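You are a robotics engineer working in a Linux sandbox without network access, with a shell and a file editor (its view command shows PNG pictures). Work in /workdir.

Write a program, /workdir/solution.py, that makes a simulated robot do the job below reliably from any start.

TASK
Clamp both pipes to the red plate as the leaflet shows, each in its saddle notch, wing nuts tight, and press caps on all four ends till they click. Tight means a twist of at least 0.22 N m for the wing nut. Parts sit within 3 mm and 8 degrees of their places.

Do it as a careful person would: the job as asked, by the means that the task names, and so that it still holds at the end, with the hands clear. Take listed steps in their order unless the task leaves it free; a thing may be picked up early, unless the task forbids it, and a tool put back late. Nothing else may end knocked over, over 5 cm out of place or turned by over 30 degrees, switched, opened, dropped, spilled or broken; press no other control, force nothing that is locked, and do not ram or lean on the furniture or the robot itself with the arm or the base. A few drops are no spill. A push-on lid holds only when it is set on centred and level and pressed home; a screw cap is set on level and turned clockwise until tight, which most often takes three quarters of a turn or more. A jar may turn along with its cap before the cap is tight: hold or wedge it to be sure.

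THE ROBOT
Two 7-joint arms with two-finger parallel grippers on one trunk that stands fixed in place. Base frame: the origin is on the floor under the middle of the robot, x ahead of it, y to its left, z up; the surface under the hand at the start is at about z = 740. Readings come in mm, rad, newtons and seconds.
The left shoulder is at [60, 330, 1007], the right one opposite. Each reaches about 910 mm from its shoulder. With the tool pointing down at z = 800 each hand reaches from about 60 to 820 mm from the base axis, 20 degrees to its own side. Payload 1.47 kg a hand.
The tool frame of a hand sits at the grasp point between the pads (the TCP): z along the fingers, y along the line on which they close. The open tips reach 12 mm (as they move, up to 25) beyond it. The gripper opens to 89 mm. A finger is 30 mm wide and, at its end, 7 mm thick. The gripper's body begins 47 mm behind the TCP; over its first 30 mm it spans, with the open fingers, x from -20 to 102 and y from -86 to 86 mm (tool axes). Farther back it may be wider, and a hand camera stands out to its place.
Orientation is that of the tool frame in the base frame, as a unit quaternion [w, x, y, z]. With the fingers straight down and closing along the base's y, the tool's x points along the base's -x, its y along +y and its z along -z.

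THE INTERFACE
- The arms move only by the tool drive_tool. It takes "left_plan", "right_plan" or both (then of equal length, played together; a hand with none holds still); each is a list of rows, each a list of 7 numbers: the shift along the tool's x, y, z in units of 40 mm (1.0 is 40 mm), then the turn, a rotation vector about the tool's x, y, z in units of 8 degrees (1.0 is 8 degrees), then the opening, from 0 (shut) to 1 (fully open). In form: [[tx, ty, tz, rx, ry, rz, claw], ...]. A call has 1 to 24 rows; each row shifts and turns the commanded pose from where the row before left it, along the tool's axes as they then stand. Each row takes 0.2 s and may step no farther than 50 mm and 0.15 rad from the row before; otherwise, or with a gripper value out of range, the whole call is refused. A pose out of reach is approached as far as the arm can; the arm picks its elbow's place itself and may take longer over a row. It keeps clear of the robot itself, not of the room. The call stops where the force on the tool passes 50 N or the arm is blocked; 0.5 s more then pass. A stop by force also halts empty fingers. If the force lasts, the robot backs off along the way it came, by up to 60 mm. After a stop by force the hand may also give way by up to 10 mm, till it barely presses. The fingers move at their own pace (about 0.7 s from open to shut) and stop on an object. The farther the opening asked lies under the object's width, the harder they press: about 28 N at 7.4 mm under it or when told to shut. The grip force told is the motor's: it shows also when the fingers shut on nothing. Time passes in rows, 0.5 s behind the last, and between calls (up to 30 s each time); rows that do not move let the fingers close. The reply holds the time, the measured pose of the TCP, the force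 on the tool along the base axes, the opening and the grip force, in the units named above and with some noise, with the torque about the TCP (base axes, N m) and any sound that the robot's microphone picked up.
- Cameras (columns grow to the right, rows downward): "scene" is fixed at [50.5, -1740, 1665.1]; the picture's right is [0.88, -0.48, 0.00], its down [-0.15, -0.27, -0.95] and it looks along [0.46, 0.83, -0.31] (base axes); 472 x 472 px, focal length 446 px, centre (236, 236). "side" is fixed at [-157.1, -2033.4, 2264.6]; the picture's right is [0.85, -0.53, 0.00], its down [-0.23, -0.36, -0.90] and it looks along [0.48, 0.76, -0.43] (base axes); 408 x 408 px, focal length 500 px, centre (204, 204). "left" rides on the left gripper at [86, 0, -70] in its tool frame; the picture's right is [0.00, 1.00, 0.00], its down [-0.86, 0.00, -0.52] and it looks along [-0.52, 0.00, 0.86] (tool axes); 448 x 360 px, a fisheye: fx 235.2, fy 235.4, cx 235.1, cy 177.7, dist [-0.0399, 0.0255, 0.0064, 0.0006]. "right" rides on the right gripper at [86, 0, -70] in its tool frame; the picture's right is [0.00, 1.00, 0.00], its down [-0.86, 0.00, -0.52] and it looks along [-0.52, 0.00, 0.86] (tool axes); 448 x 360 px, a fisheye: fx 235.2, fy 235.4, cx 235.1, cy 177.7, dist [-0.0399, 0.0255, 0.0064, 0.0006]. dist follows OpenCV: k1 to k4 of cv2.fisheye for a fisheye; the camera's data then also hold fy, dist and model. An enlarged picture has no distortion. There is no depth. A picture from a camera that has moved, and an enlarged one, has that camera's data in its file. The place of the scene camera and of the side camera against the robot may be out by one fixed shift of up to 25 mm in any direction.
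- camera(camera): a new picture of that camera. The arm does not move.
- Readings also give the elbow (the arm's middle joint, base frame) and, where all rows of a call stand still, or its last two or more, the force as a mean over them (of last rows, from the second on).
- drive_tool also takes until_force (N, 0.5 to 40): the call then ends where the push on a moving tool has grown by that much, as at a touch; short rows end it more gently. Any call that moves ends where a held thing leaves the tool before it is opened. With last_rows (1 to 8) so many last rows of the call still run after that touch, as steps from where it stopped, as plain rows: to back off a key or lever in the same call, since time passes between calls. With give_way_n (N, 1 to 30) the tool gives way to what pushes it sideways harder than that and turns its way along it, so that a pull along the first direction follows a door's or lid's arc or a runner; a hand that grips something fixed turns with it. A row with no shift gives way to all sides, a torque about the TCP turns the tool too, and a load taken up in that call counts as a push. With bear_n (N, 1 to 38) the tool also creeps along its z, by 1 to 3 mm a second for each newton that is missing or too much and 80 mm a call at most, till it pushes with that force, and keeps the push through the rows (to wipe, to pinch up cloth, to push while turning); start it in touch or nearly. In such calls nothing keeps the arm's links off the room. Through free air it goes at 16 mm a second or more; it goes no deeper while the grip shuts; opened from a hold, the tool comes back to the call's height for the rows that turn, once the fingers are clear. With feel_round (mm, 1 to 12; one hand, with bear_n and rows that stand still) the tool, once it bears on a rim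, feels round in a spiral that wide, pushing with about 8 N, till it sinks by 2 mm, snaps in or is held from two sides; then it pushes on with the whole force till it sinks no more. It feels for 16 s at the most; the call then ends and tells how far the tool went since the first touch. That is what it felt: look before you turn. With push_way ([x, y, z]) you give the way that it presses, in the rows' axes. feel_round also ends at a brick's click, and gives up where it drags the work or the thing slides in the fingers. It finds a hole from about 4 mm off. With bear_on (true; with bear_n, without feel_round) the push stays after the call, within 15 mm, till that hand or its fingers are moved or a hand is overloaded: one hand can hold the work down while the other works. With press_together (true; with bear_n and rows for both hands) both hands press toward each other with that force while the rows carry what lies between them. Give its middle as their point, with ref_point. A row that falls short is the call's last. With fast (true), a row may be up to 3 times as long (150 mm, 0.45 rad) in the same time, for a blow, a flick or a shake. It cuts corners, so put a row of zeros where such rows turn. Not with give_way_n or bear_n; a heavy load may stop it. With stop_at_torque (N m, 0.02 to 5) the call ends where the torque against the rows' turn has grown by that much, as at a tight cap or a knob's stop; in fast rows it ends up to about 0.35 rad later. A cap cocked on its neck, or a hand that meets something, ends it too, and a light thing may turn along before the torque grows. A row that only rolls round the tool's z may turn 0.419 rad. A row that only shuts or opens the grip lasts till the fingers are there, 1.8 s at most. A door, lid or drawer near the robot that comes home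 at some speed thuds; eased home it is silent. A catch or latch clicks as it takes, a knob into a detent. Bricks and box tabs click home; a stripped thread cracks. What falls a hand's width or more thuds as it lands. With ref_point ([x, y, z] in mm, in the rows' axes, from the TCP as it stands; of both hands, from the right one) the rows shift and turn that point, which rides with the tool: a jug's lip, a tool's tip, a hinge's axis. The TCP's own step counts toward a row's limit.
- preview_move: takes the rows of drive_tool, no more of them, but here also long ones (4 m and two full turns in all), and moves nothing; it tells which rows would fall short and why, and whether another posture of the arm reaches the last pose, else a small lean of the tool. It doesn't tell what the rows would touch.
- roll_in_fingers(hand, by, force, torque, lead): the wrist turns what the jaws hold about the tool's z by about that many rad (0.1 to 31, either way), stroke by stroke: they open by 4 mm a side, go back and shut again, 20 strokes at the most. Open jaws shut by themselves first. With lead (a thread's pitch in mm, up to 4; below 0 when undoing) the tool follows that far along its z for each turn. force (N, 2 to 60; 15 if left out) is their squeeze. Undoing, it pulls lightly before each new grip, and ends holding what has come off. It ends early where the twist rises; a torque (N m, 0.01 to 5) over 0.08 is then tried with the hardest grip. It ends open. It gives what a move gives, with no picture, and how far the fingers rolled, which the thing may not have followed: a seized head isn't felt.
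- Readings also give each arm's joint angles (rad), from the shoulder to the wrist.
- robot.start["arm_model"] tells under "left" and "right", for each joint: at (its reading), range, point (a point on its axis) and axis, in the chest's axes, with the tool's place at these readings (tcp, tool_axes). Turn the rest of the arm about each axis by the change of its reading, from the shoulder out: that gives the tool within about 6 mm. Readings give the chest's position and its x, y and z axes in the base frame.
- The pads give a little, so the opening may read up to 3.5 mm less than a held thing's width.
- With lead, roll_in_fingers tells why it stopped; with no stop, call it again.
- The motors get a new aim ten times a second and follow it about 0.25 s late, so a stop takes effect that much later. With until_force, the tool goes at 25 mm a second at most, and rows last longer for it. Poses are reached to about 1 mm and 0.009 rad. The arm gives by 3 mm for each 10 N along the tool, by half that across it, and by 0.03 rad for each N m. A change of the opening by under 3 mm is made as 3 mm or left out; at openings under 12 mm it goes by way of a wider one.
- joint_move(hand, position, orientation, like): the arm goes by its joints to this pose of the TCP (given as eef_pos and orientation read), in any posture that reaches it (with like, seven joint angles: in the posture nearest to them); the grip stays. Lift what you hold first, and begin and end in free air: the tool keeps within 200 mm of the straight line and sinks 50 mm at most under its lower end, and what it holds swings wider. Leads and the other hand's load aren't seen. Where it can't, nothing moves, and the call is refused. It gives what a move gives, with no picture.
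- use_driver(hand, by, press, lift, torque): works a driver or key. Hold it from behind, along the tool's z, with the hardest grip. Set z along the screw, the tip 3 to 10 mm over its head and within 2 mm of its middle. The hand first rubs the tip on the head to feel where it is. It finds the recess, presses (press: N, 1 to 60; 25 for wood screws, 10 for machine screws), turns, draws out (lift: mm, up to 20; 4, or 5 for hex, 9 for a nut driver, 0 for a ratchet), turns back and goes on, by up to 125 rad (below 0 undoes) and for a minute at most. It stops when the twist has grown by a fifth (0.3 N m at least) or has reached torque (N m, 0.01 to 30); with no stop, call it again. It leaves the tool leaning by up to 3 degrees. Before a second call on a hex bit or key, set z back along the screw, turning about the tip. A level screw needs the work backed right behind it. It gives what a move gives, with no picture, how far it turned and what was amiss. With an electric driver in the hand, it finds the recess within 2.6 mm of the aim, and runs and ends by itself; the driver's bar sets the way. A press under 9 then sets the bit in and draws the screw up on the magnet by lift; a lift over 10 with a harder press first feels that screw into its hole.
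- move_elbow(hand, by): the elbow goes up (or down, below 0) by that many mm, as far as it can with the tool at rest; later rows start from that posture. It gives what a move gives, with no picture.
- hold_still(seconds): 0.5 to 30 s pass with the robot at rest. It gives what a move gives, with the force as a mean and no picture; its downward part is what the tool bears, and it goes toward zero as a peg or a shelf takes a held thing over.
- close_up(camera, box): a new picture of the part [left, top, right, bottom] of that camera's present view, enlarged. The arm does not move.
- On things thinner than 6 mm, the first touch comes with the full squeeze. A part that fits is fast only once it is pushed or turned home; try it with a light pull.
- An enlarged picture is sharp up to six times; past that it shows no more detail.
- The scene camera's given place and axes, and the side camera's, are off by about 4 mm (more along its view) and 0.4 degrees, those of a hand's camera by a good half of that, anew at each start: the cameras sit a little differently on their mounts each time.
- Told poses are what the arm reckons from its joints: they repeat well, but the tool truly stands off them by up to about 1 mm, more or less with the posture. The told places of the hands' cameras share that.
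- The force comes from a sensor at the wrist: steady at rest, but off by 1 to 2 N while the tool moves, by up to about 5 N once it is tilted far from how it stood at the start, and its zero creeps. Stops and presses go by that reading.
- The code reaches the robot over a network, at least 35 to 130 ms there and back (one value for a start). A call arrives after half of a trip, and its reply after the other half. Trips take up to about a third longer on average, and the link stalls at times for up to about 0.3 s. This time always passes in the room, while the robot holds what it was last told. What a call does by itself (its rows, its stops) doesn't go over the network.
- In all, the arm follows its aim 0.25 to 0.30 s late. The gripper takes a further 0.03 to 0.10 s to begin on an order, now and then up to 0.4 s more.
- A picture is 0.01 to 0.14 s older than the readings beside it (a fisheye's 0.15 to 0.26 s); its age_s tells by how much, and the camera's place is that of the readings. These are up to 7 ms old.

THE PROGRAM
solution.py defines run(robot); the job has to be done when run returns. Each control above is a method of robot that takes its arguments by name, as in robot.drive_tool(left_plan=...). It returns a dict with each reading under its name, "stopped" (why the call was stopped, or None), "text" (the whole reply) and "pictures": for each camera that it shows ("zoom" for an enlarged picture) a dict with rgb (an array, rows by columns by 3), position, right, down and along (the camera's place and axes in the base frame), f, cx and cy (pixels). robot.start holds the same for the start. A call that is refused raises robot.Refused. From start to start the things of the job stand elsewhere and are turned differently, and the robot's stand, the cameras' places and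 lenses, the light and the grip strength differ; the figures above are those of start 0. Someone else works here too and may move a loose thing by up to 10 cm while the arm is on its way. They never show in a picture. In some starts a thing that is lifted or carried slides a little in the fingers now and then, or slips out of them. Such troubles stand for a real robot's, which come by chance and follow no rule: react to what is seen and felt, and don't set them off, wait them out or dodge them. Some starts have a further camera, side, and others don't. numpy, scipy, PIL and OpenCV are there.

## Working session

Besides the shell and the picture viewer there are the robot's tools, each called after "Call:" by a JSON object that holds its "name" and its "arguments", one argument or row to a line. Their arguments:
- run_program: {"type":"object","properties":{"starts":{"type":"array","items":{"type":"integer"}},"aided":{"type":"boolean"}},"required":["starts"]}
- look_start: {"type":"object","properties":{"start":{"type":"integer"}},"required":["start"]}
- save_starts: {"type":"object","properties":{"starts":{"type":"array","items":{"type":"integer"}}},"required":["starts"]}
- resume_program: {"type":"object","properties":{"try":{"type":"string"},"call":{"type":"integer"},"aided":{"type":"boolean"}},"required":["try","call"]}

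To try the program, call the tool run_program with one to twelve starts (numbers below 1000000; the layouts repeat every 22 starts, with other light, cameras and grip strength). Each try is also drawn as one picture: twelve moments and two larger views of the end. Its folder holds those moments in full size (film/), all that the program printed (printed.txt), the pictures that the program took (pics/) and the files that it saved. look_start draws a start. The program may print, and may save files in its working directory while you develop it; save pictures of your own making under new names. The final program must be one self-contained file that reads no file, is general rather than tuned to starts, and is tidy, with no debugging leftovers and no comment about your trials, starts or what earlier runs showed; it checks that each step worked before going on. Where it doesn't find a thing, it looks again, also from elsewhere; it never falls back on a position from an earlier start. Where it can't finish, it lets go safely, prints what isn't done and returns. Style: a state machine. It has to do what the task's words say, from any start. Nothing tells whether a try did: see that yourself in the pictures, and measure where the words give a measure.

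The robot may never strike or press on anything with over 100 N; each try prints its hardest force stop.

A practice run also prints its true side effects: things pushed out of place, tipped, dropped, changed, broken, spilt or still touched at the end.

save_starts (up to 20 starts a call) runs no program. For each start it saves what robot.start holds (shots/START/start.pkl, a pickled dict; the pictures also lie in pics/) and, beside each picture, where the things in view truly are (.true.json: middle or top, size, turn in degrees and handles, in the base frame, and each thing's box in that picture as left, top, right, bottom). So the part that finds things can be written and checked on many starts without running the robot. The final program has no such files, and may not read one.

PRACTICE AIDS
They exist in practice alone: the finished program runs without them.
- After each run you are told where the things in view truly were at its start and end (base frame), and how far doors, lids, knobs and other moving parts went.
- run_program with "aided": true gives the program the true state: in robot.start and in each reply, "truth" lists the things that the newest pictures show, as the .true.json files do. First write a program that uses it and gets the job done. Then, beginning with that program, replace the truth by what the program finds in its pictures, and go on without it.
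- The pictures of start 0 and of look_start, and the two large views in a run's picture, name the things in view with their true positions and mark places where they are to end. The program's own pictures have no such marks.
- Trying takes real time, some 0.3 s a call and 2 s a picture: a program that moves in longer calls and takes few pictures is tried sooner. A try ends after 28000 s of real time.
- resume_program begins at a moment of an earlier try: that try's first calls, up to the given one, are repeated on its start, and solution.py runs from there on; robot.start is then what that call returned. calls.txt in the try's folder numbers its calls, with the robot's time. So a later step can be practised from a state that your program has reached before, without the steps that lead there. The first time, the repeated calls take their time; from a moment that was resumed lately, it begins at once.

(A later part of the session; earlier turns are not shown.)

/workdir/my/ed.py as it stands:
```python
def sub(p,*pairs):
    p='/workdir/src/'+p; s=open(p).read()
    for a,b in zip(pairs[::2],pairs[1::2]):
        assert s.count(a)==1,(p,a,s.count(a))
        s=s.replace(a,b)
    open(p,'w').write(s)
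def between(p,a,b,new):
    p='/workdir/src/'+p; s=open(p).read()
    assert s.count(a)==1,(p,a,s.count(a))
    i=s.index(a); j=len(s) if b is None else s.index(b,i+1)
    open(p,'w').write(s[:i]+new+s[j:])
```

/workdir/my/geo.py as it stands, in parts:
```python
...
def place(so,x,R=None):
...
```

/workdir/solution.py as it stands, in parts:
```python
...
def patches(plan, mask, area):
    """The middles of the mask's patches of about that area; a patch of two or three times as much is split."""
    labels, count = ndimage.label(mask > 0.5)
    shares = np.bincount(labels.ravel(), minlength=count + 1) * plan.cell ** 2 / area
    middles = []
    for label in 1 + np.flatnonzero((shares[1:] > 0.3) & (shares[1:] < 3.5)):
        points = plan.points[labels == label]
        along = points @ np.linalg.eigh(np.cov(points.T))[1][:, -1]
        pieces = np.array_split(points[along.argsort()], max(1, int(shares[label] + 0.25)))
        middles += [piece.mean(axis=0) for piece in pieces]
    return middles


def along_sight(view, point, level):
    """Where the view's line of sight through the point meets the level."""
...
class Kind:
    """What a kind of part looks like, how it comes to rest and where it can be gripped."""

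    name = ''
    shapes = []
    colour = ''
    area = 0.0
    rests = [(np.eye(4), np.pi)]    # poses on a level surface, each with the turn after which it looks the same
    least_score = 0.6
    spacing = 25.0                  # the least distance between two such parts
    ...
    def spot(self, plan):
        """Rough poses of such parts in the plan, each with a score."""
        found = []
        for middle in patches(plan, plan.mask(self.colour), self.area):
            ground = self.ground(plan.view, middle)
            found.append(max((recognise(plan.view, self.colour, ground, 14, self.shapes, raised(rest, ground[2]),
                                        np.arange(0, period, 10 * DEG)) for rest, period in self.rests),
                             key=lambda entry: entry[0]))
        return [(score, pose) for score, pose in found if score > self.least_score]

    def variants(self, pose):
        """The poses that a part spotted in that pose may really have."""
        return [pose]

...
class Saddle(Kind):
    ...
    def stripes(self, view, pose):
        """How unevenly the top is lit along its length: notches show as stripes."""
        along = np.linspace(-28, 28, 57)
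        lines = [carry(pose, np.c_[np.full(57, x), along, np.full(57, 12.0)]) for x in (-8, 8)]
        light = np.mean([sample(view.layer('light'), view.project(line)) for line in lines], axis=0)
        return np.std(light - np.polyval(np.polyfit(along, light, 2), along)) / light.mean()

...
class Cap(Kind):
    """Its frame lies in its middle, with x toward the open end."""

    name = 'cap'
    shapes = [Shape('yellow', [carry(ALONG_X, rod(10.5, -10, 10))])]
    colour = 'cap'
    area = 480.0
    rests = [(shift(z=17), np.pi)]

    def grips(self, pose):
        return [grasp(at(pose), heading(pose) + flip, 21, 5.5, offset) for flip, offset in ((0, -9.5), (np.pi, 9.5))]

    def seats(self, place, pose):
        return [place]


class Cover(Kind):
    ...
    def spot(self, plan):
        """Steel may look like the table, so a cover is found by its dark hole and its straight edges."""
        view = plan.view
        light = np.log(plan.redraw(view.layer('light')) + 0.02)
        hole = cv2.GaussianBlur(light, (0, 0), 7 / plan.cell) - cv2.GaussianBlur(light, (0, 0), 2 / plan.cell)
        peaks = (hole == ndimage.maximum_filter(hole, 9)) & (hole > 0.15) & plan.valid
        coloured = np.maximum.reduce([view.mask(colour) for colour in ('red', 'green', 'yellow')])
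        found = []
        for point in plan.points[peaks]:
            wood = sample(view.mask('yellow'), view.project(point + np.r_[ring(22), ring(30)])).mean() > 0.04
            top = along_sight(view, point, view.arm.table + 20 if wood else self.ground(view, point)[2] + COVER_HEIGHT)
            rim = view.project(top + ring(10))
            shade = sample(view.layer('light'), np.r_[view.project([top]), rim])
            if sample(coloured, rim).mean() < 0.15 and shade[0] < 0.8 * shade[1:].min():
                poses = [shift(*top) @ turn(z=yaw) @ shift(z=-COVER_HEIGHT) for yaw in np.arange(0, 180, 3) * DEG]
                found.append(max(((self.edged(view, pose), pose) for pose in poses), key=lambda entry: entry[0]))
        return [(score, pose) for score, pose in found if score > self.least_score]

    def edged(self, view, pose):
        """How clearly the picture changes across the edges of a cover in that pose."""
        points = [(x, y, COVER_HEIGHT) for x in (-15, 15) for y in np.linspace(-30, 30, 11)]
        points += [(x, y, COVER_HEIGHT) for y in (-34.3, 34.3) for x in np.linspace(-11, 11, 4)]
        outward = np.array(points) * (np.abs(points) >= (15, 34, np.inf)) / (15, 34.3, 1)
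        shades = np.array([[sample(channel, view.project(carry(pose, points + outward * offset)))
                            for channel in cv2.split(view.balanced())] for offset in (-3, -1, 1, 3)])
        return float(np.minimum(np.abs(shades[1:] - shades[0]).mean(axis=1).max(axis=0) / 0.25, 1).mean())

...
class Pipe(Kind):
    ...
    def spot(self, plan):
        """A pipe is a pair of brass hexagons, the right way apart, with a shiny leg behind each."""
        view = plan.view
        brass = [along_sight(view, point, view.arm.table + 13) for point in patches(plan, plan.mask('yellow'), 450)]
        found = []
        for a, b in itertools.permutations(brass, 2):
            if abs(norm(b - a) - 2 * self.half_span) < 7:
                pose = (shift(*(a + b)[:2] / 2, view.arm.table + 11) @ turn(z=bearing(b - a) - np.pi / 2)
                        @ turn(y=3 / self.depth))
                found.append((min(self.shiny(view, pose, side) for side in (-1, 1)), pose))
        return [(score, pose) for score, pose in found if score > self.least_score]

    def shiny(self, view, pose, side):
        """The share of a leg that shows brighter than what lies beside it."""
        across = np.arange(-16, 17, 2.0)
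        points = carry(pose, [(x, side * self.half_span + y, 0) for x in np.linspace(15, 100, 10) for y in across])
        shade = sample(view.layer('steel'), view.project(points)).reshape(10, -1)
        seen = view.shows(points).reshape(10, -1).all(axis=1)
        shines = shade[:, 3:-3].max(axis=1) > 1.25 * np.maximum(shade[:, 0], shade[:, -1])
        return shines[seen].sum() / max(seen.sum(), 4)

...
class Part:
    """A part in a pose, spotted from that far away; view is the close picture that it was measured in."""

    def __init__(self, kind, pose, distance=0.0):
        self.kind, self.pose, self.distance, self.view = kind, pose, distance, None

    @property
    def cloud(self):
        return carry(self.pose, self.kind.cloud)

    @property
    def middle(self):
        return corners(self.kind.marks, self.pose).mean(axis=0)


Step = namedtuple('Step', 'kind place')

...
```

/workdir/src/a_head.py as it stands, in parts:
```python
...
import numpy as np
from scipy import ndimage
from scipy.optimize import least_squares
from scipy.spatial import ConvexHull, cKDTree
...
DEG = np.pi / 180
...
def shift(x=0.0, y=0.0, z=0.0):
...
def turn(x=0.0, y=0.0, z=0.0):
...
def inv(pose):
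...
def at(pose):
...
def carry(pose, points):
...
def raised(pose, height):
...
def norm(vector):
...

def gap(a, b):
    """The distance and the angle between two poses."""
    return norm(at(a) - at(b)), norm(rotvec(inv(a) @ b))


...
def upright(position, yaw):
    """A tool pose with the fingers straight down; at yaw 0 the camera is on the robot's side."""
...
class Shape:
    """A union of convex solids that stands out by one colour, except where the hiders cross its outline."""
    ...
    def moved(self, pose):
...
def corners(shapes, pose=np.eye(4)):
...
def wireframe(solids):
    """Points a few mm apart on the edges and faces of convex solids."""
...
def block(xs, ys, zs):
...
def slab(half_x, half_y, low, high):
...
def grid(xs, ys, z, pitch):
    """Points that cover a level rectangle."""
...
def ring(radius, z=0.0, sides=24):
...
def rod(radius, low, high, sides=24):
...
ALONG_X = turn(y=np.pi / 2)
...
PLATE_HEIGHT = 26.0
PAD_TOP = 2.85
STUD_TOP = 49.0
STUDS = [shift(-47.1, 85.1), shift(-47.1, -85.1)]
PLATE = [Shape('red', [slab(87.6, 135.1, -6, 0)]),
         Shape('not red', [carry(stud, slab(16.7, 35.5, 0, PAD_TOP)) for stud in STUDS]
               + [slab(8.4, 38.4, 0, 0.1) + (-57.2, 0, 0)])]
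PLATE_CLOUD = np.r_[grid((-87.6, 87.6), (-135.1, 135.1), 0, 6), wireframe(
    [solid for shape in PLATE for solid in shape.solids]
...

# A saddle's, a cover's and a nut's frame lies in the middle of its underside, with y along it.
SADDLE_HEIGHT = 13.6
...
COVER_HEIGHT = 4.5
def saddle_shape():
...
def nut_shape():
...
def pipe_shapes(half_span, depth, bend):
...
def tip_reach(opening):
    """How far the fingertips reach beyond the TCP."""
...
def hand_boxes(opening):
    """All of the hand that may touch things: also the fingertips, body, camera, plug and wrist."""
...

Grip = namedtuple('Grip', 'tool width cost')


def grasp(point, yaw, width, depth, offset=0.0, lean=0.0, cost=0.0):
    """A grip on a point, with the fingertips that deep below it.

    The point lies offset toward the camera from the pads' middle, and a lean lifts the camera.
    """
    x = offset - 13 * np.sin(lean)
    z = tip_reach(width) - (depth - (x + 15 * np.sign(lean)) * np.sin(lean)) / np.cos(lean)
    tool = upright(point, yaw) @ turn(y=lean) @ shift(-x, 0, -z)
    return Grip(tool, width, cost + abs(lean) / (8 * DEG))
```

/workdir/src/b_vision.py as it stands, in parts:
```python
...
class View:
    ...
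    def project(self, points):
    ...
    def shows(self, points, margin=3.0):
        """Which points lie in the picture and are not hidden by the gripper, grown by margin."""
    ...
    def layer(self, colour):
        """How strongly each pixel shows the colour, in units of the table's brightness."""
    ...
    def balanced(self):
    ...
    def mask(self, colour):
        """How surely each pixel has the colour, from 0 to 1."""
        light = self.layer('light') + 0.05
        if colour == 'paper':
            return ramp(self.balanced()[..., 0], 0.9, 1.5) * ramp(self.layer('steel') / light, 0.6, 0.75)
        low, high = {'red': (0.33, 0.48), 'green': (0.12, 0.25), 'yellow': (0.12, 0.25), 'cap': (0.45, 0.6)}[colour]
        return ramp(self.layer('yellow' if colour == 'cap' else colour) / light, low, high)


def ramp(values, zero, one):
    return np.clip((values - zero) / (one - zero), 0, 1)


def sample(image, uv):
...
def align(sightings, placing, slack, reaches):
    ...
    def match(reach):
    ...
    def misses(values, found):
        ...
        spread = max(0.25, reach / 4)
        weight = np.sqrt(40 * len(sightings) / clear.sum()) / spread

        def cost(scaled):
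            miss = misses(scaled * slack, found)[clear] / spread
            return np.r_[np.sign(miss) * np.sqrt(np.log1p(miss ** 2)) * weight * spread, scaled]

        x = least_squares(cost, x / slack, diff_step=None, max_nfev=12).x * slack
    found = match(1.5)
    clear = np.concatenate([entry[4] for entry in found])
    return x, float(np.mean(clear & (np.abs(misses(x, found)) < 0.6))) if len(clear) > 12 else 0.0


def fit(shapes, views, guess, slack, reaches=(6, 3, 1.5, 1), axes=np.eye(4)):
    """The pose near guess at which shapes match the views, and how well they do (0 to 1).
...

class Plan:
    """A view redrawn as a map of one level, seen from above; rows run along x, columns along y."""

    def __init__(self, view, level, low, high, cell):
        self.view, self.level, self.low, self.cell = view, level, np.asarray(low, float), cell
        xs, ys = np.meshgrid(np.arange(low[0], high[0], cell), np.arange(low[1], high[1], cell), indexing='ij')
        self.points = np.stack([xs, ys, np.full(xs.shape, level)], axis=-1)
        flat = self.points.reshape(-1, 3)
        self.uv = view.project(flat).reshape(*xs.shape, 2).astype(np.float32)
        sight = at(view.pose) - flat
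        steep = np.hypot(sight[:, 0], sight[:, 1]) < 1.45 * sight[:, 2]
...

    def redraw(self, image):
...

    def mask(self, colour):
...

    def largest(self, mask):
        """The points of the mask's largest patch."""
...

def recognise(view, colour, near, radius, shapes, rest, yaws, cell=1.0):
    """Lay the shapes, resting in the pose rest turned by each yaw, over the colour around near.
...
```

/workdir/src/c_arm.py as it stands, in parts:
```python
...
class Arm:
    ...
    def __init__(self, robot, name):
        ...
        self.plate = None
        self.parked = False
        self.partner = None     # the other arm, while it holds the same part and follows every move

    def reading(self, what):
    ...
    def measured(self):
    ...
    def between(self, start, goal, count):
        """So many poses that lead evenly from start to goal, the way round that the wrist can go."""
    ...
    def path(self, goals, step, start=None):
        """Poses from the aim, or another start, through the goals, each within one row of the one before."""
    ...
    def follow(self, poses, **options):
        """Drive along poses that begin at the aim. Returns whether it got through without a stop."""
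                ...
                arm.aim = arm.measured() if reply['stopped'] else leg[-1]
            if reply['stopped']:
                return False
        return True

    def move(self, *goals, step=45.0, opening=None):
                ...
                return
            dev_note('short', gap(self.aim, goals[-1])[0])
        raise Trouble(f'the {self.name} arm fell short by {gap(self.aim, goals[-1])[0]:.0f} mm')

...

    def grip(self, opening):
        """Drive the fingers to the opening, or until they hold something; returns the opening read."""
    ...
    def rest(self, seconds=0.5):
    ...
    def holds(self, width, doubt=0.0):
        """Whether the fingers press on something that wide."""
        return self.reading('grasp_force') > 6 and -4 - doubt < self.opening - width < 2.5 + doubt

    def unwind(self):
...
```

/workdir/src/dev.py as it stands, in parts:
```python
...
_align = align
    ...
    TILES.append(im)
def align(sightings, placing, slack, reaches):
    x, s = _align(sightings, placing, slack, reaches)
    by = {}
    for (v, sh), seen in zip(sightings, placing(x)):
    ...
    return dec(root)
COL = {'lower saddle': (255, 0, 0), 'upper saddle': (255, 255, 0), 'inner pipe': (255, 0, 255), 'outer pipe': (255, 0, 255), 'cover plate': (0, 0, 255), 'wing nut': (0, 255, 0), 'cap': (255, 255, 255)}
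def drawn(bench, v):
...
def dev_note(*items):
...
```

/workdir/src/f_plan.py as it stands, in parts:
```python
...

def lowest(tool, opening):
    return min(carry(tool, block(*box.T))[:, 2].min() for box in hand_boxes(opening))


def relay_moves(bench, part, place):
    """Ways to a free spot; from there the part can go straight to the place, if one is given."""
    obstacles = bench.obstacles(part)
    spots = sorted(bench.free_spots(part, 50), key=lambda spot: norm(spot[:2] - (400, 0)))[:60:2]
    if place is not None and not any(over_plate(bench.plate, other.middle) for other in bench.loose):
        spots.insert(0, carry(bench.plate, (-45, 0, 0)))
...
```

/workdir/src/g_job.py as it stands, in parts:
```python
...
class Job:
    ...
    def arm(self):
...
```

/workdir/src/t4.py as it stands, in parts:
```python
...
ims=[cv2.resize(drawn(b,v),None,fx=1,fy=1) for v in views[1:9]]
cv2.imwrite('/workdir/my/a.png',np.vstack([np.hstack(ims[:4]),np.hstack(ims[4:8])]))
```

```bash
cd /workdir; cp -r src my/src_024; cd src; python3 - <<'E'
import sys; sys.path.insert(0,'/workdir/my')
from ed import *
# ---------------- head
sub('a_head.py',"from scipy import ndimage\n","from scipy import fft, ndimage\n",
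"""def gap(a, b):""",'''def tilt(pose):
    """The angle between the pose's z axis and the vertical."""
    return np.arccos(np.clip(pose[2, 2], -1, 1))


def gap(a, b):''')
between('a_head.py',"PLATE_CLOUD = ","# A saddle's, a cover's",'''PLATE_EDGES = wireframe([solid for shape in PLATE for solid in shape.solids]
                        + [carry(stud, rod(4, 0, STUD_TOP, 8)) for stud in STUDS]
                        + [block(xs, (-15, 15), (0, 19)) for xs in ((4, 14), (32, 54), (72, 84))]
                        + [rod(9, -PLATE_HEIGHT, 7, 8) + corner for corner in block((-73, 73), (-121, 121), (0,))])
PLATE_CLOUD = np.r_[PLATE_EDGES, grid((-87.6, 87.6), (-135.1, 135.1), 0, 6)]

''')
sub('a_head.py',"""Grip = namedtuple('Grip', 'tool width cost')
""",'''def lowest(tool, opening):
    """The height of the hand's lowest point."""
    low, high = hand_boxes(opening).transpose(1, 0, 2) * tool[2, :3]
    return at(tool)[2] + np.minimum(low, high).sum(axis=1).min()


# The tool's pose in the frame of the part, and the part's width between the pads.
Grip = namedtuple('Grip', 'tool width cost')
''','''    """A grip on a point, with the fingertips that deep below it.
''','''    """A grip from above on a point, with the fingertips that deep below it.
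''')
# ---------------- vision
sub('b_vision.py',"""        low, high = {'red'""","""        if colour == 'plain':
            return 1 - np.maximum.reduce([self.mask(other) for other in ('red', 'green', 'yellow')])
        low, high = {'red'""",
"""    return x, float(np.mean(clear & (np.abs(misses(x, found)) < 0.6))) if len(clear) > 12 else 0.0
""","""    near = np.maximum(0.6, 1.2 * np.concatenate([entry[3] for entry in found]))
    return x, float(np.mean(clear & (np.abs(misses(x, found)) < near))) if len(clear) > 12 else 0.0
""",
"""class Plan:""",'''def agreement(shapes, view, pose):
    """How well the shapes in that very pose match the view."""
    return fit(shapes, [view], pose, np.ones(6), ())[1]


class Plan:''',
"""    def largest(self, mask):""",'''    def free_of(self, points):
        """Where the plan shows none of the points."""
        cells = np.round((along_sight(self.view, points, self.level)[:, :2] - self.low) / self.cell).astype(int)
        covered = np.zeros(self.valid.shape, bool)
        covered[tuple(cells[((cells >= 0) & (cells < covered.shape)).all(axis=1)].T)] = True
        return self.valid & ~ndimage.maximum_filter(covered, 2 * round(3 / self.cell) + 1)

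    def largest(self, mask):''',
"""def ramp(values""",'''def along_sight(view, points, level):
    """Where the view's lines of sight through the points meet the level."""
    eye = at(view.pose)
    return eye + (points - eye) * (level - eye[2]) / (points[..., 2:] - eye[2])


def ramp(values''')
between('b_vision.py',"def recognise(",None,'''def stamp(view, shapes, pose, middle, cell, size):
    """How the shapes in that pose show in a plan of the view, so many cells wide, round the point middle."""
    inside = np.zeros((size, size), np.uint8)
    for solid in (solid for shape in shapes for solid in shape.solids):
        flat = (along_sight(view, carry(pose, solid), middle[2]) - middle)[:, 1::-1] / cell + size // 2
        cv2.fillConvexPoly(inside, cv2.convexHull(np.round(flat * 16).astype(np.int32)), 1, shift=4)
    return inside.astype(np.float32)


def recognise(view, colour, near, radius, shapes, rest, yaws, cell=1.0):
    """Lay the shapes, resting in the pose rest turned by each yaw, over the colour around near.

    rest has its true height. Returns the best score (1 is a perfect match) and its pose.
    """
    level = corners(shapes, rest)[:, 2].mean()
    half = int(np.abs(corners(shapes, rest) - (0, 0, level)).max() * 1.3 / cell + 8)
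    plan = Plan(view, level, near[:2] - radius - half * cell, near[:2] + radius + half * cell, cell)
    mask = plan.mask(colour).astype(np.float32)
    best = (-1.0, None)
    for yaw in yaws:
        inside = stamp(view, shapes, shift(*near[:2]) @ turn(z=yaw) @ rest, np.r_[near[:2], level], cell, 2 * half + 1)
        around = cv2.dilate(inside, np.ones((7, 7), np.uint8)) - inside
        score = cv2.matchTemplate(mask, inside / inside.sum() - around / around.sum(), cv2.TM_CCORR)
        row, column = np.unravel_index(score.argmax(), score.shape)
        if score.max() > best[0]:
            best = (float(score.max()), shift(*plan.points[row + half, column + half, :2]) @ turn(z=yaw) @ rest)
    return best


def edge_field(image):
    """An image's edges as complex numbers with twice their angle; a clear edge has a size of nearly 1."""
    slopes = np.atleast_3d(cv2.Sobel(image, cv2.CV_32F, 1, 0) + 1j * cv2.Sobel(image, cv2.CV_32F, 0, 1))
    field = (slopes ** 2).mean(axis=2)
    return field / (np.abs(field) + 0.06)


def attitudes(step, most_tilt=np.pi):
    """Turns that cover all ways in which a part may lie, but for half turns about its own z."""
    return [turn(z=swing) @ turn(y=slant) @ turn(z=spin - swing)
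            for slant in np.arange(0, most_tilt + 0.01, step)
            for swing in np.linspace(0, 2 * np.pi, max(1, round(2 * np.pi * np.sin(slant) / step)), endpoint=False)
            for spin in np.arange(0, np.pi - 0.01, step / 2)]


def hunt(views, shapes, colour, near, radius, levels, turns, known, size):
    """For each turn, the place near a point where the shapes best explain the colour and the edges in all views.

    Edges on the known points do not count. Returns scores and poses, best first.
    """
    middle = corners(shapes).mean(axis=0)
    half = radius + 1.15 * np.linalg.norm(corners(shapes) - middle, axis=1).max()
    cell = 2 * half / size
    plans = [[Plan(view, level, near[:2] - half, near[:2] + half - cell / 2, cell) for view in views] for level in levels]
    clues = fft.fft2(np.complex64([[(edge_field(plan.redraw(plan.view.layer(shapes[0].colour))) * plan.free_of(known),
                                     plan.mask(colour)) for plan in row] for row in plans]))
    inner = np.linalg.norm(plans[0][0].points[..., :2] - near[:2], axis=-1) <= radius
    found = []
    for attitude in turns:
        insides = [stamp(view, shapes, shift(*near) @ attitude @ shift(*-middle), near, cell, size) for view in views]
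        patterns = np.complex64([(edge_field(inside), inside) for inside in insides])
        patterns *= np.float32((0.6, 0.4))[:, None, None] / np.abs(patterns).sum(axis=(2, 3), keepdims=True) / len(views)
        spectra = fft.fft2(fft.ifftshift(patterns, axes=(2, 3))).conj()
        scores = fft.ifft2(np.einsum('lvfij,vfij->lij', clues, spectra)).real * inner
        level, row, column = np.unravel_index(scores.argmax(), scores.shape)
        found.append((float(scores.max()), shift(*plans[level][0].points[row, column]) @ attitude @ shift(*-middle)))
    return sorted(found, key=lambda entry: -entry[0])
''')
# ---------------- arm
sub('c_arm.py',"""        self.parked = False
        self.partner""","""        self.parked = False
        self.snapped = False    # whether a snap has been heard
        self.partner""",
"""            if reply['stopped']:
                return False
""","""            self.snapped |= any(sound in str(reply.get('heard')) for sound in ('snap', 'click'))
            if reply['stopped']:
                return False
""",
"""            dev_note('short', gap(self.aim, goals[-1])[0])
""","""            dev_note('short', at(self.aim) - at(goals[-1]), gap(self.aim, goals[-1])[1] / DEG, self.reading('contact_force'), self.reading('joint angles'))
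""",
"""    def grip(self, opening):""",'''    def shove(self, way, force, reach):
        """Push along way, yielding to the sides, until a snap is heard or the force or reach is used up; then ease off."""
        self.rest()
        start, zero, self.snapped = at(self.measured()), self.reading('contact_force'), False
        for _ in range(20):
            felt = self.reading('contact_force') - zero
            push = -felt @ way
            dev_note('shove', at(self.measured()) - start, felt, self.reply.get('heard', ''))
            if self.snapped or push > force or (at(self.measured()) - start) @ way > reach:
                break
            step = way * min(4.0, 1 + 0.4 * (force - push)) + 0.2 * (felt + push * way)
            if not self.follow(self.path([shift(*step) @ self.aim], 1.5)):
                break
        self.follow(self.path([shift(*(at(self.measured()) - at(self.aim))) @ self.aim], 8))

    def grip(self, opening):''',
"""        return self.reading('grasp_force') > 6 and -4 - doubt < self.opening - width < 2.5 + doubt
""","""        return self.reading('grasp_force') > 6 and max(1.5, width - 4 - doubt) < self.opening < width + 2.5 + doubt
""")
E
cat > d_kinds.py <<'E'


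# ---------------------------------------------------------------- the kinds of parts

# The doubt in a part's shift and turn.
ON_A_LEVEL = (6, 6, 1, 1e-6, 1e-6, 0.15)
ANYHOW = (5, 5, 5, 0.2, 0.2, 0.2)


def over_plate(plate, point, margin=0.0):
    return bool((np.abs(carry(inv(plate), point)[:2]) < np.array([87.6, 135.1]) + margin).all())


def patches(plan, mask, area):
    """The middles of the mask's patches of about that area; a patch of two or three times as much is split."""
    labels, count = ndimage.label(mask > 0.5)
    shares = np.bincount(labels.ravel(), minlength=count + 1) * plan.cell ** 2 / area
    middles = []
    for label in 1 + np.flatnonzero((shares[1:] > 0.3) & (shares[1:] < 3.5)):
        points = plan.points[labels == label]
        along = points @ np.linalg.eigh(np.cov(points.T))[1][:, -1]
        pieces = np.array_split(points[along.argsort()], max(1, int(shares[label] + 0.25)))
        middles += [piece.mean(axis=0) for piece in pieces]
    return middles


def bearing(vector):
    return np.arctan2(vector[1], vector[0])


def unit(vector):
    return np.asarray(vector, float) / norm(vector)


def distinct(items, alike):
    """The items, without those that are like an earlier one."""
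    kept = []
    for item in items:
        if not any(alike(item, other) for other in kept):
            kept.append(item)
            yield item


class Kind:
    """What a kind of part looks like, how it comes to rest and where it can be gripped."""

    name = ''
    shapes = []
    colour = ''
    area = 0.0
    rests = [(np.eye(4), np.pi)]    # poses on a level surface, each with the turn after which it looks the same
    pinches = []                    # lines along which the fingers can close on it: middle, direction, width
    least_score = 0.6
    spacing = 25.0                  # the least distance between two such parts
    rack_height, least_wood = 0.0, 1.0          # how high it lies on the rack, and how much wood then shows round it
    view_height, view_ahead = 170.0, 25.0       # where the camera goes for a close look

    def __init__(self):
        self.cloud = wireframe([solid for shape in self.shapes for solid in shape.solids])
        self.marks = self.shapes                # the shapes whose outline is sharp against the table
        self.telling = corners(self.shapes)     # what has to show for the part to be spotted

    def middle(self, pose):
        return corners(self.marks, pose).mean(axis=0)

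    def underside(self, pose):
        return corners(self.shapes, pose)[:, 2].min()

    def ground(self, view, point):
        """The point of the plate, the rack or the table on which a thing seen at the point would lie."""
        plate = view.arm.plate
        wood = sample(view.mask('yellow'), view.project(point + np.r_[ring(22), ring(30)])).mean() > self.least_wood
        on_plate = over_plate(plate, along_sight(view, point, at(plate)[2]), -2)
        level, half = at(plate)[2] if on_plate else view.arm.table + self.rack_height * wood, self.middle(self.rests[0][0])[2]
        return along_sight(view, point, level + half) - (0, 0, half)

    def spot(self, plan):
        """Rough poses of such parts in the plan, each with a score."""
        found = []
        for middle in patches(plan, plan.mask(self.colour), self.area):
            ground = self.ground(plan.view, middle)
            found.append(max((recognise(plan.view, self.colour, ground, 14, self.shapes, raised(rest, ground[2]),
                                        np.arange(0, period, 10 * DEG)) for rest, period in self.rests),
                             key=lambda entry: entry[0]))
        return [(score, pose) for score, pose in found if score > self.least_score]

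    def variants(self, pose):
        """The poses that a part spotted in that pose may really have."""
        return [pose]

    def seek(self, views, near, known, close):
        """Likely poses of such a part that lies anyhow near the point, best first."""
        if close:
            found = hunt(views, self.shapes, self.colour, near, 12, near[2] + np.arange(-12, 13, 4), attitudes(22.5 * DEG), known, 64)
        else:
            found = hunt(views, self.shapes, self.colour, near, 115, views[0].arm.table + np.arange(4, 85, 8), attitudes(36 * DEG), known, 100)
        dev_note('seek', *[score for score, _ in found[:3]])
        return [self.righted(pose) for score, pose in found if score > 0.45]

    def measure(self, views, guess):
        """The exact pose of a part that lies anyhow, and how well it matches the views."""
        middle = shift(*self.middle(np.eye(4)))
        pose, support = fit([shape.moved(inv(middle)) for shape in self.marks], views, guess @ middle, ANYHOW, (5, 3, 1.5, 1))
        return self.righted(pose @ inv(middle)), support

    def righted(self, pose):
        """The same pose, told with the z axis as high as the part's symmetry allows."""
        return pose

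    def seats(self, place):
        """The poses in which the part sits in its place."""
        return [place, place @ turn(z=np.pi)]

    def clasps(self, pose):
        """Further grips, from several sides, for a part that lies askew or hemmed in."""
        grips = []
        for (point, direction, width), side in itertools.product(self.pinches, (1, -1)):
            across, point = side * pose[:3, :3] @ unit(direction), carry(pose, point)
            slope = np.arcsin(np.clip(across[2], -1, 1))
            if abs(slope) < 42 * DEG:
                hand = upright(point, bearing(across) - np.pi / 2) @ turn(x=-slope)
                for lean, offset, depth in itertools.product((0, 25, 45, -18), (0, -7, 7, -11, 11), (6, 2.5)):
                    tool = hand @ turn(y=lean * DEG) @ shift(-offset, 0, depth - tip_reach(width))
                    short = max(0.0, self.underside(pose) + 2.2 - lowest(tool, width)) / -tool[2, 2]
                    if depth - short > (0 if depth > 5 else 2.4):
                        cost = 2 + abs(slope) / (12 * DEG) + abs(lean) / 15 + abs(offset) / 4 + (6 - depth + short) / 2
                        grips.append(Grip(inv(pose) @ tool @ shift(z=-short), width, cost))
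        return grips


class Saddle(Kind):
    colour = 'green'
    area = 2500.0
    pinches = [((0, y, 6.8), direction, width) for y, direction, width in (
        (0, (0, 1, 0), 67.7), (0, (1, 0, 0), 30.2), (22, (1, 0, 0), 30.2), (-22, (1, 0, 0), 30.2), (0, (0, 0, 1), 13.6))]

    def __init__(self, name, notches_up):
        self.name, self.notches_up = name, notches_up
        self.shapes = [saddle_shape().moved(np.eye(4) if notches_up else shift(z=SADDLE_HEIGHT) @ turn(y=np.pi))]
        super().__init__()

    def stripes(self, view, pose):
        """How unevenly the top is lit along its length: notches show as stripes."""
        along = np.linspace(-28, 28, 57)
        lines = [carry(pose, np.c_[np.full(57, x), along, np.full(57, 12.0)]) for x in (-8, 8)]
        light = np.mean([sample(view.layer('light'), view.project(line)) for line in lines], axis=0)
        return np.std(light - np.polyval(np.polyfit(along, light, 2), along)) / light.mean()

    def spot(self, plan):
        return [(score, pose) for score, pose in super().spot(plan)
                if (self.stripes(plan.view, pose) > 0.027) == self.notches_up]

    def grips(self, pose):
        top = (0, 0, SADDLE_HEIGHT)
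        ends = [grasp(top, yaw, 67.7, 11, offset, cost=abs(offset) / 5) for yaw in (0, np.pi) for offset in (0, -9, 9)]
        return ends + [grasp(top, yaw, 30.2, 11 if self.notches_up else 5.5, offset, cost=1 + abs(offset) / 5)
                       for yaw in (-np.pi / 2, np.pi / 2) for offset in (0, -10, 10, -20, 20)]


class Nut(Kind):
    name = 'wing nut'
    shapes = [nut_shape()]
    colour = 'yellow'
    area = 420.0
    on_hub, on_wings = (shift(z=z) @ turn(y=slant * DEG) @ shift(z=-10) for z, slant in ((7.5, 92), (6.8, 122)))
    rests = [(on_hub, 2 * np.pi), (np.eye(4), np.pi)]
    pinches = [((0, 0, 15), (0, 1, 0), 38.6), ((0, 0, 4), (1, 0, 0), 16.4), ((0, 0, 5.6), (0, 0, 1), 15.6)]
    least_score = 0.45
    spacing = 16.0

    def variants(self, pose):
        if tilt(pose) < UPRIGHT:
            return [pose]
        ground = shift(*carry(pose, (0, 0, 10))[:2], self.underside(pose) + 0.5) @ turn(z=bearing(pose[:3, 2]))
        return [ground @ self.on_hub, ground @ self.on_wings]

    def grips(self, pose):
        """Standing, it is taken by the flats of its wings; lying flat, across its outline."""
        if tilt(pose) < UPRIGHT:
            return [grasp((0, 0, 20), yaw, 4.4, 5.5) for yaw in (np.pi / 2, -np.pi / 2)]
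        if abs(pose[2, 1]) > 0.15 or abs(pose[2, 2]) > 0.6:
            return []
        pose, lie = (pose if pose[2, 0] < 0 else pose @ turn(z=np.pi)), pose
        yaw, outline = bearing(pose[:3, 2]) + np.pi, self.shapes[0].corners * (0, 1, 1)
        tips = self.underside(pose) + 2.6
        grips = [grasp((*carry(pose, (0, 0, 10))[:2], tips), yaw + flip, 20, 0, offset, cost=3 + abs(offset) / 5)
                 for flip in (-np.pi / 2, np.pi / 2) for offset in (0, -9, 9)]
        for skew in np.array([0, 12, -12, 24, -24, 55, -55, 72, -72]) * DEG:
            across, along = np.array([0, np.cos(skew), np.sin(skew)]), np.array([0, -np.sin(skew), np.cos(skew)])
            a, b = outline[np.argsort(outline @ across)[[0, -1]]]
            stagger = abs((b - a) @ along) / 2
            middle = (*carry(pose, (a + b) / 2)[:2], tips)
            grips += [grasp(middle, bearing(pose[:3, :3] @ along) + flip, (b - a) @ across, 0, offset,
                            cost=abs(offset + 5) / 5 + stagger)
                      for flip in (np.pi, 0) for offset in (-5, -10, 3, 7, 11) if abs(offset) + stagger < 13.5]
        return [grip._replace(tool=inv(lie) @ grip.tool) for grip in grips]

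    def seats(self, place):
        return [place @ turn(z=yaw * DEG) for yaw in range(0, 360, 45)]


class Cap(Kind):
    """Its frame lies in its middle, with x toward the open end."""

    name = 'cap'
    shapes = [Shape('yellow', [carry(ALONG_X, rod(10.5, -10, 10))])]
    colour = 'cap'
    area = 480.0
    rests = [(shift(z=10.5), np.pi)]
    pinches = [((0, 0, 0), direction, 21) for direction in ((0, 1, 0), (0, 1, 1), (0, 0, 1), (0, -1, 1), (1, 0, 0))]
    rack_height, least_wood = 6.5, 0.45

    def spot(self, plan):
        """Which end is open does not show from above; until it is seen, it is taken to be the far one."""
        return [(score, pose if pose[0, 0] > 0 else pose @ turn(z=np.pi)) for score, pose in super().spot(plan)]

    def right_way_round(self, view, pose):
        """Whether the end that faces the camera is open or shut as the pose has it."""
        end = np.sign((at(view.pose) - at(pose)) @ pose[:3, 0])
        rim = agreement([Shape('any', [carry(ALONG_X, ring(8, 10 * end))])], view, pose)
        dev_note('mouth', end, rim)
        return (rim > 0.35) == (end > 0)

    def righted(self, pose):
        return pose @ turn(x=np.arctan2(-pose[2, 1], pose[2, 2]))

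    def grips(self, pose):
        return [grasp((0, 0, 0), yaw, 21, 5.5, offset) for yaw, offset in ((0, -9.5), (np.pi, 9.5))]

    def seats(self, place):
        return [place]


class Cover(Kind):
    name = 'cover plate'
    shapes = [Shape('any', [slab(15, 34.3, 0, COVER_HEIGHT)])]
    colour = 'plain'
    pinches = [((0, y, COVER_HEIGHT / 2), direction, width) for y, direction, width in (
        (0, (0, 1, 0), 68.6), (0, (1, 0, 0), 30), (22, (1, 0, 0), 30), (-22, (1, 0, 0), 30), (0, (0, 0, 1), 4.5))]
    rack_height, least_wood = 15.5, 0.04

    def __init__(self):
        super().__init__()
        self.marks = [Shape('any', [outline]) for outline in (slab(14.85, 34.05, COVER_HEIGHT, COVER_HEIGHT),
                                                              ring(4.7, COVER_HEIGHT))]

    def spot(self, plan):
        """Steel may look like the table, so a cover is found by its dark hole and its straight edges."""
        view = plan.view
        light = np.log(plan.redraw(view.layer('light')) + 0.02)
        hole = cv2.GaussianBlur(light, (0, 0), 7 / plan.cell) - cv2.GaussianBlur(light, (0, 0), 2 / plan.cell)
        peaks = (hole == ndimage.maximum_filter(hole, 9)) & (hole > 0.15) & plan.valid
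        plain, found = view.mask('plain'), []
        for point in plan.points[peaks]:
            ground = shift(*self.ground(view, point))
            rim = view.project(self.middle(ground) + ring(10))
            shade = sample(view.layer('light'), np.r_[view.project([self.middle(ground)]), rim])
            if sample(plain, rim).mean() > 0.85 and shade[0] < 0.8 * shade[1:].min():
                poses = [ground @ turn(z=yaw) for yaw in np.arange(0, 180, 3) * DEG]
                found.append(max(((self.edged(view, pose), pose) for pose in poses), key=lambda entry: entry[0]))
        return [(score, pose) for score, pose in found if score > self.least_score]

    def edged(self, view, pose):
        """How clearly the picture changes across the edges of a cover in that pose."""
        points = [(x, y, COVER_HEIGHT) for x in (-15, 15) for y in np.linspace(-30, 30, 11)]
        points += [(x, y, COVER_HEIGHT) for y in (-34.3, 34.3) for x in np.linspace(-11, 11, 4)]
        outward = np.array(points) * (np.abs(points) >= (15, 34, np.inf)) / (15, 34.3, 1)
        shades = np.array([[sample(channel, view.project(carry(pose, points + outward * offset)))
                            for channel in cv2.split(view.balanced())] for offset in (-3, -1, 1, 3)])
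        return float(np.minimum(np.abs(shades[1:] - shades[0]).mean(axis=1).max(axis=0) / 0.25, 1).mean())

    def righted(self, pose):
        return pose if pose[2, 2] > 0 else pose @ shift(z=COVER_HEIGHT) @ turn(y=np.pi)

    def grips(self, pose):
        return [grasp((0, 0, COVER_HEIGHT), quarters * np.pi / 2, 30 if quarters % 2 else 68.6, depth,
                      cost=quarters % 2 + 2 * (6 - depth)) for quarters in range(4) for depth in (6, 3.7)]


class Pipe(Kind):
    spacing = 2000.0
    view_height, view_ahead = 270.0, 70.0

    def __init__(self, name, half_span, depth, bend, holds):
        self.name, self.half_span, self.depth, self.holds = name, half_span, depth, holds
        self.shapes = pipe_shapes(half_span, depth, bend)
        super().__init__()
        self.marks = self.shapes[:1]
        self.telling = block((-10, 70), (-half_span - 16, half_span + 16), (0,))

    def hexagons(self, pose):
        return carry(pose, [(0, self.half_span, 0), (0, -self.half_span, 0)])

    def pairs(self, brass):
        """The poses that put the pipe's hexagons on two of the points."""
        return [shift(*(a + b) / 2) @ turn(z=bearing(b - a) - np.pi / 2) @ turn(x=np.arcsin(unit(b - a)[2]))
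                for a, b in itertools.permutations(brass, 2) if abs(norm(b - a) - 2 * self.half_span) < 7]

    def spot(self, plan):
        """A pipe is a pair of brass hexagons, the right way apart, with a shiny leg behind each."""
        view = plan.view
        brass = [along_sight(view, point, view.arm.table + 13) for point in patches(plan, plan.mask('yellow'), 450)]
        poses = [raised(pose, -2) @ turn(y=3 / self.depth) for pose in self.pairs(brass)]
        found = [(min(self.shiny(view, pose, side) for side in (-1, 1)), pose) for pose in poses]
        return [(score, pose) for score, pose in found if score > self.least_score]

    def shiny(self, view, pose, side):
        """The share of a leg that shows brighter than what lies beside it."""
        across = np.arange(-16, 17, 2.0)
        points = carry(pose, [(x, side * self.half_span + y, 0) for x in np.linspace(15, 100, 10) for y in across])
        shade = sample(view.layer('steel'), view.project(points)).reshape(10, -1)
        seen = view.shows(points).reshape(10, -1).all(axis=1)
        shines = shade[:, 3:-3].max(axis=1) > 1.25 * np.maximum(shade[:, 0], shade[:, -1])
        return shines[seen].sum() / max(seen.sum(), 4)

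    def seek(self, views, near, known, close):
        """The hexagons are found in space first, and then the slope of the legs."""
        table, others, brass = views[0].arm.table, cKDTree(known), []
        masks = [cv2.GaussianBlur(view.mask('yellow'), (0, 0), 6 * view.focal[0] / norm(at(view.pose) - near)) for view in views]
        for view in views:
            plan = Plan(view, table + 35, near[:2] - 220, near[:2] + 220, 1.5)
            for point in patches(plan, plan.mask('yellow'), 400):
                sight = along_sight(view, point, table + np.arange(8, 100.0)[:, None])
                votes = np.mean([sample(mask, other.project(sight)) for other, mask in zip(views, masks)], axis=0)
                brass.append((votes.max(), sight[votes.argmax()]))
        brass = [point for votes, point in sorted(brass, key=lambda entry: -entry[0])
                 if votes > 0.4 and others.query(point)[0] > 12]
        poses = [pose @ turn(y=slope * DEG) for pose in self.pairs(list(distinct(brass, lambda a, b: norm(a - b) < 12)))
                 for slope in range(-30, 31, 3)]
        found = [(np.mean([agreement(self.shapes[1:], view, pose, 3) for view in views]), pose)
                 for pose in poses if self.underside(pose) > table - 6]
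        found.sort(key=lambda entry: -entry[0])
        dev_note('seek', len(brass), *[float(score) for score, _ in found[:3]])
        return [pose for score, pose in found]

    def measure(self, views, guess):
        return fit(self.shapes, views, guess, (4, 4, 4, 0.05, 0.05, 0.05), (4, 2, 1))

    def grips(self, pose):
        return [grasp((x, side * self.half_span, 0), np.pi, 16, 7, lean=lean * DEG, cost=cost)
                for side in (1, -1) for cost, x in enumerate(self.holds) for lean in (0, 15, 30)]

    def seats(self, place):
        return [place]


UPRIGHT = 35 * DEG      # tilted less, a part falls back onto its foot
LOWER, UPPER = Saddle('lower saddle', True), Saddle('upper saddle', False)
INNER, OUTER = Pipe('inner pipe', 65, 140, 30, (36,)), Pipe('outer pipe', 105, 180.6, 48, (110, 32))
COVER, NUT, CAP = Cover(), Nut(), Cap()
PIPES = (INNER, OUTER)
KINDS = (INNER, OUTER, LOWER, UPPER, COVER, CAP, NUT)


class Part:
    """A part in a pose, spotted from that far away; view is the close picture that it was measured in."""

    def __init__(self, kind, pose, distance=0.0, view=None):
        self.kind, self.pose, self.distance, self.view = kind, pose, distance, view

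    @property
    def cloud(self):
        return carry(self.pose, self.kind.cloud)

    @property
    def middle(self):
        return self.kind.middle(self.pose)


# A kind of part and its place on the plate.
Step = namedtuple('Step', 'kind place')

PIPE_PLACE = shift(-117.5, 0, 17)
STACK_TOP = 35.5
CAP_HOME = -18.7        # from the middle of a hexagon to that of its cap
CLEAR_THE_WAY = Step(None, None)
STEPS = ([Step(LOWER, raised(stud, PAD_TOP)) for stud in STUDS]
         + [Step(INNER, PIPE_PLACE), Step(OUTER, PIPE_PLACE)]
         + [Step(UPPER, raised(stud, STACK_TOP - COVER_HEIGHT - SADDLE_HEIGHT)) for stud in STUDS]
         + [Step(COVER, raised(stud, STACK_TOP - COVER_HEIGHT)) for stud in STUDS]
         + [Step(NUT, raised(stud, STUD_TOP)) for stud in STUDS]
         + [Step(CAP, PIPE_PLACE @ shift(CAP_HOME, y)) for y in (105, 65, -65, -105)])
FINISHED_CLOUD = np.vstack([carry(step.place, step.kind.cloud) for step in STEPS])
E
python3 - <<'E'
import sys; sys.path.insert(0,'/workdir/my')
from ed import *
sub('b_vision.py','''def agreement(shapes, view, pose):
    """How well the shapes in that very pose match the view."""
    return fit(shapes, [view], pose, np.ones(6), ())[1]
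''','''def agreement(shapes, view, pose, within=0.6):
    """The share of the shapes' outline, in that very pose, that lies within so many mm of an edge."""
    return align([(view, shape) for shape in shapes], lambda x: [inv(view.pose) @ pose] * len(shapes), (), (), within)[1]
''',"def align(sightings, placing, slack, reaches):","def align(sightings, placing, slack, reaches, within=0.6):",
"    found = match(1.5)\n","    found = match(2.5 * within)\n","np.maximum(0.6, 1.2 *","np.maximum(within, 1.2 *")
sub('dev.py',"""def align(sightings, placing, slack, reaches):
    x, s = _align(sightings, placing, slack, reaches)
""","""QUIET = [False]
def align(sightings, placing, slack, reaches, within=0.6):
    x, s = _align(sightings, placing, slack, reaches, within)
    if QUIET[0] or not len(reaches): return x, s
""")
E
```

```text
(no output)
```

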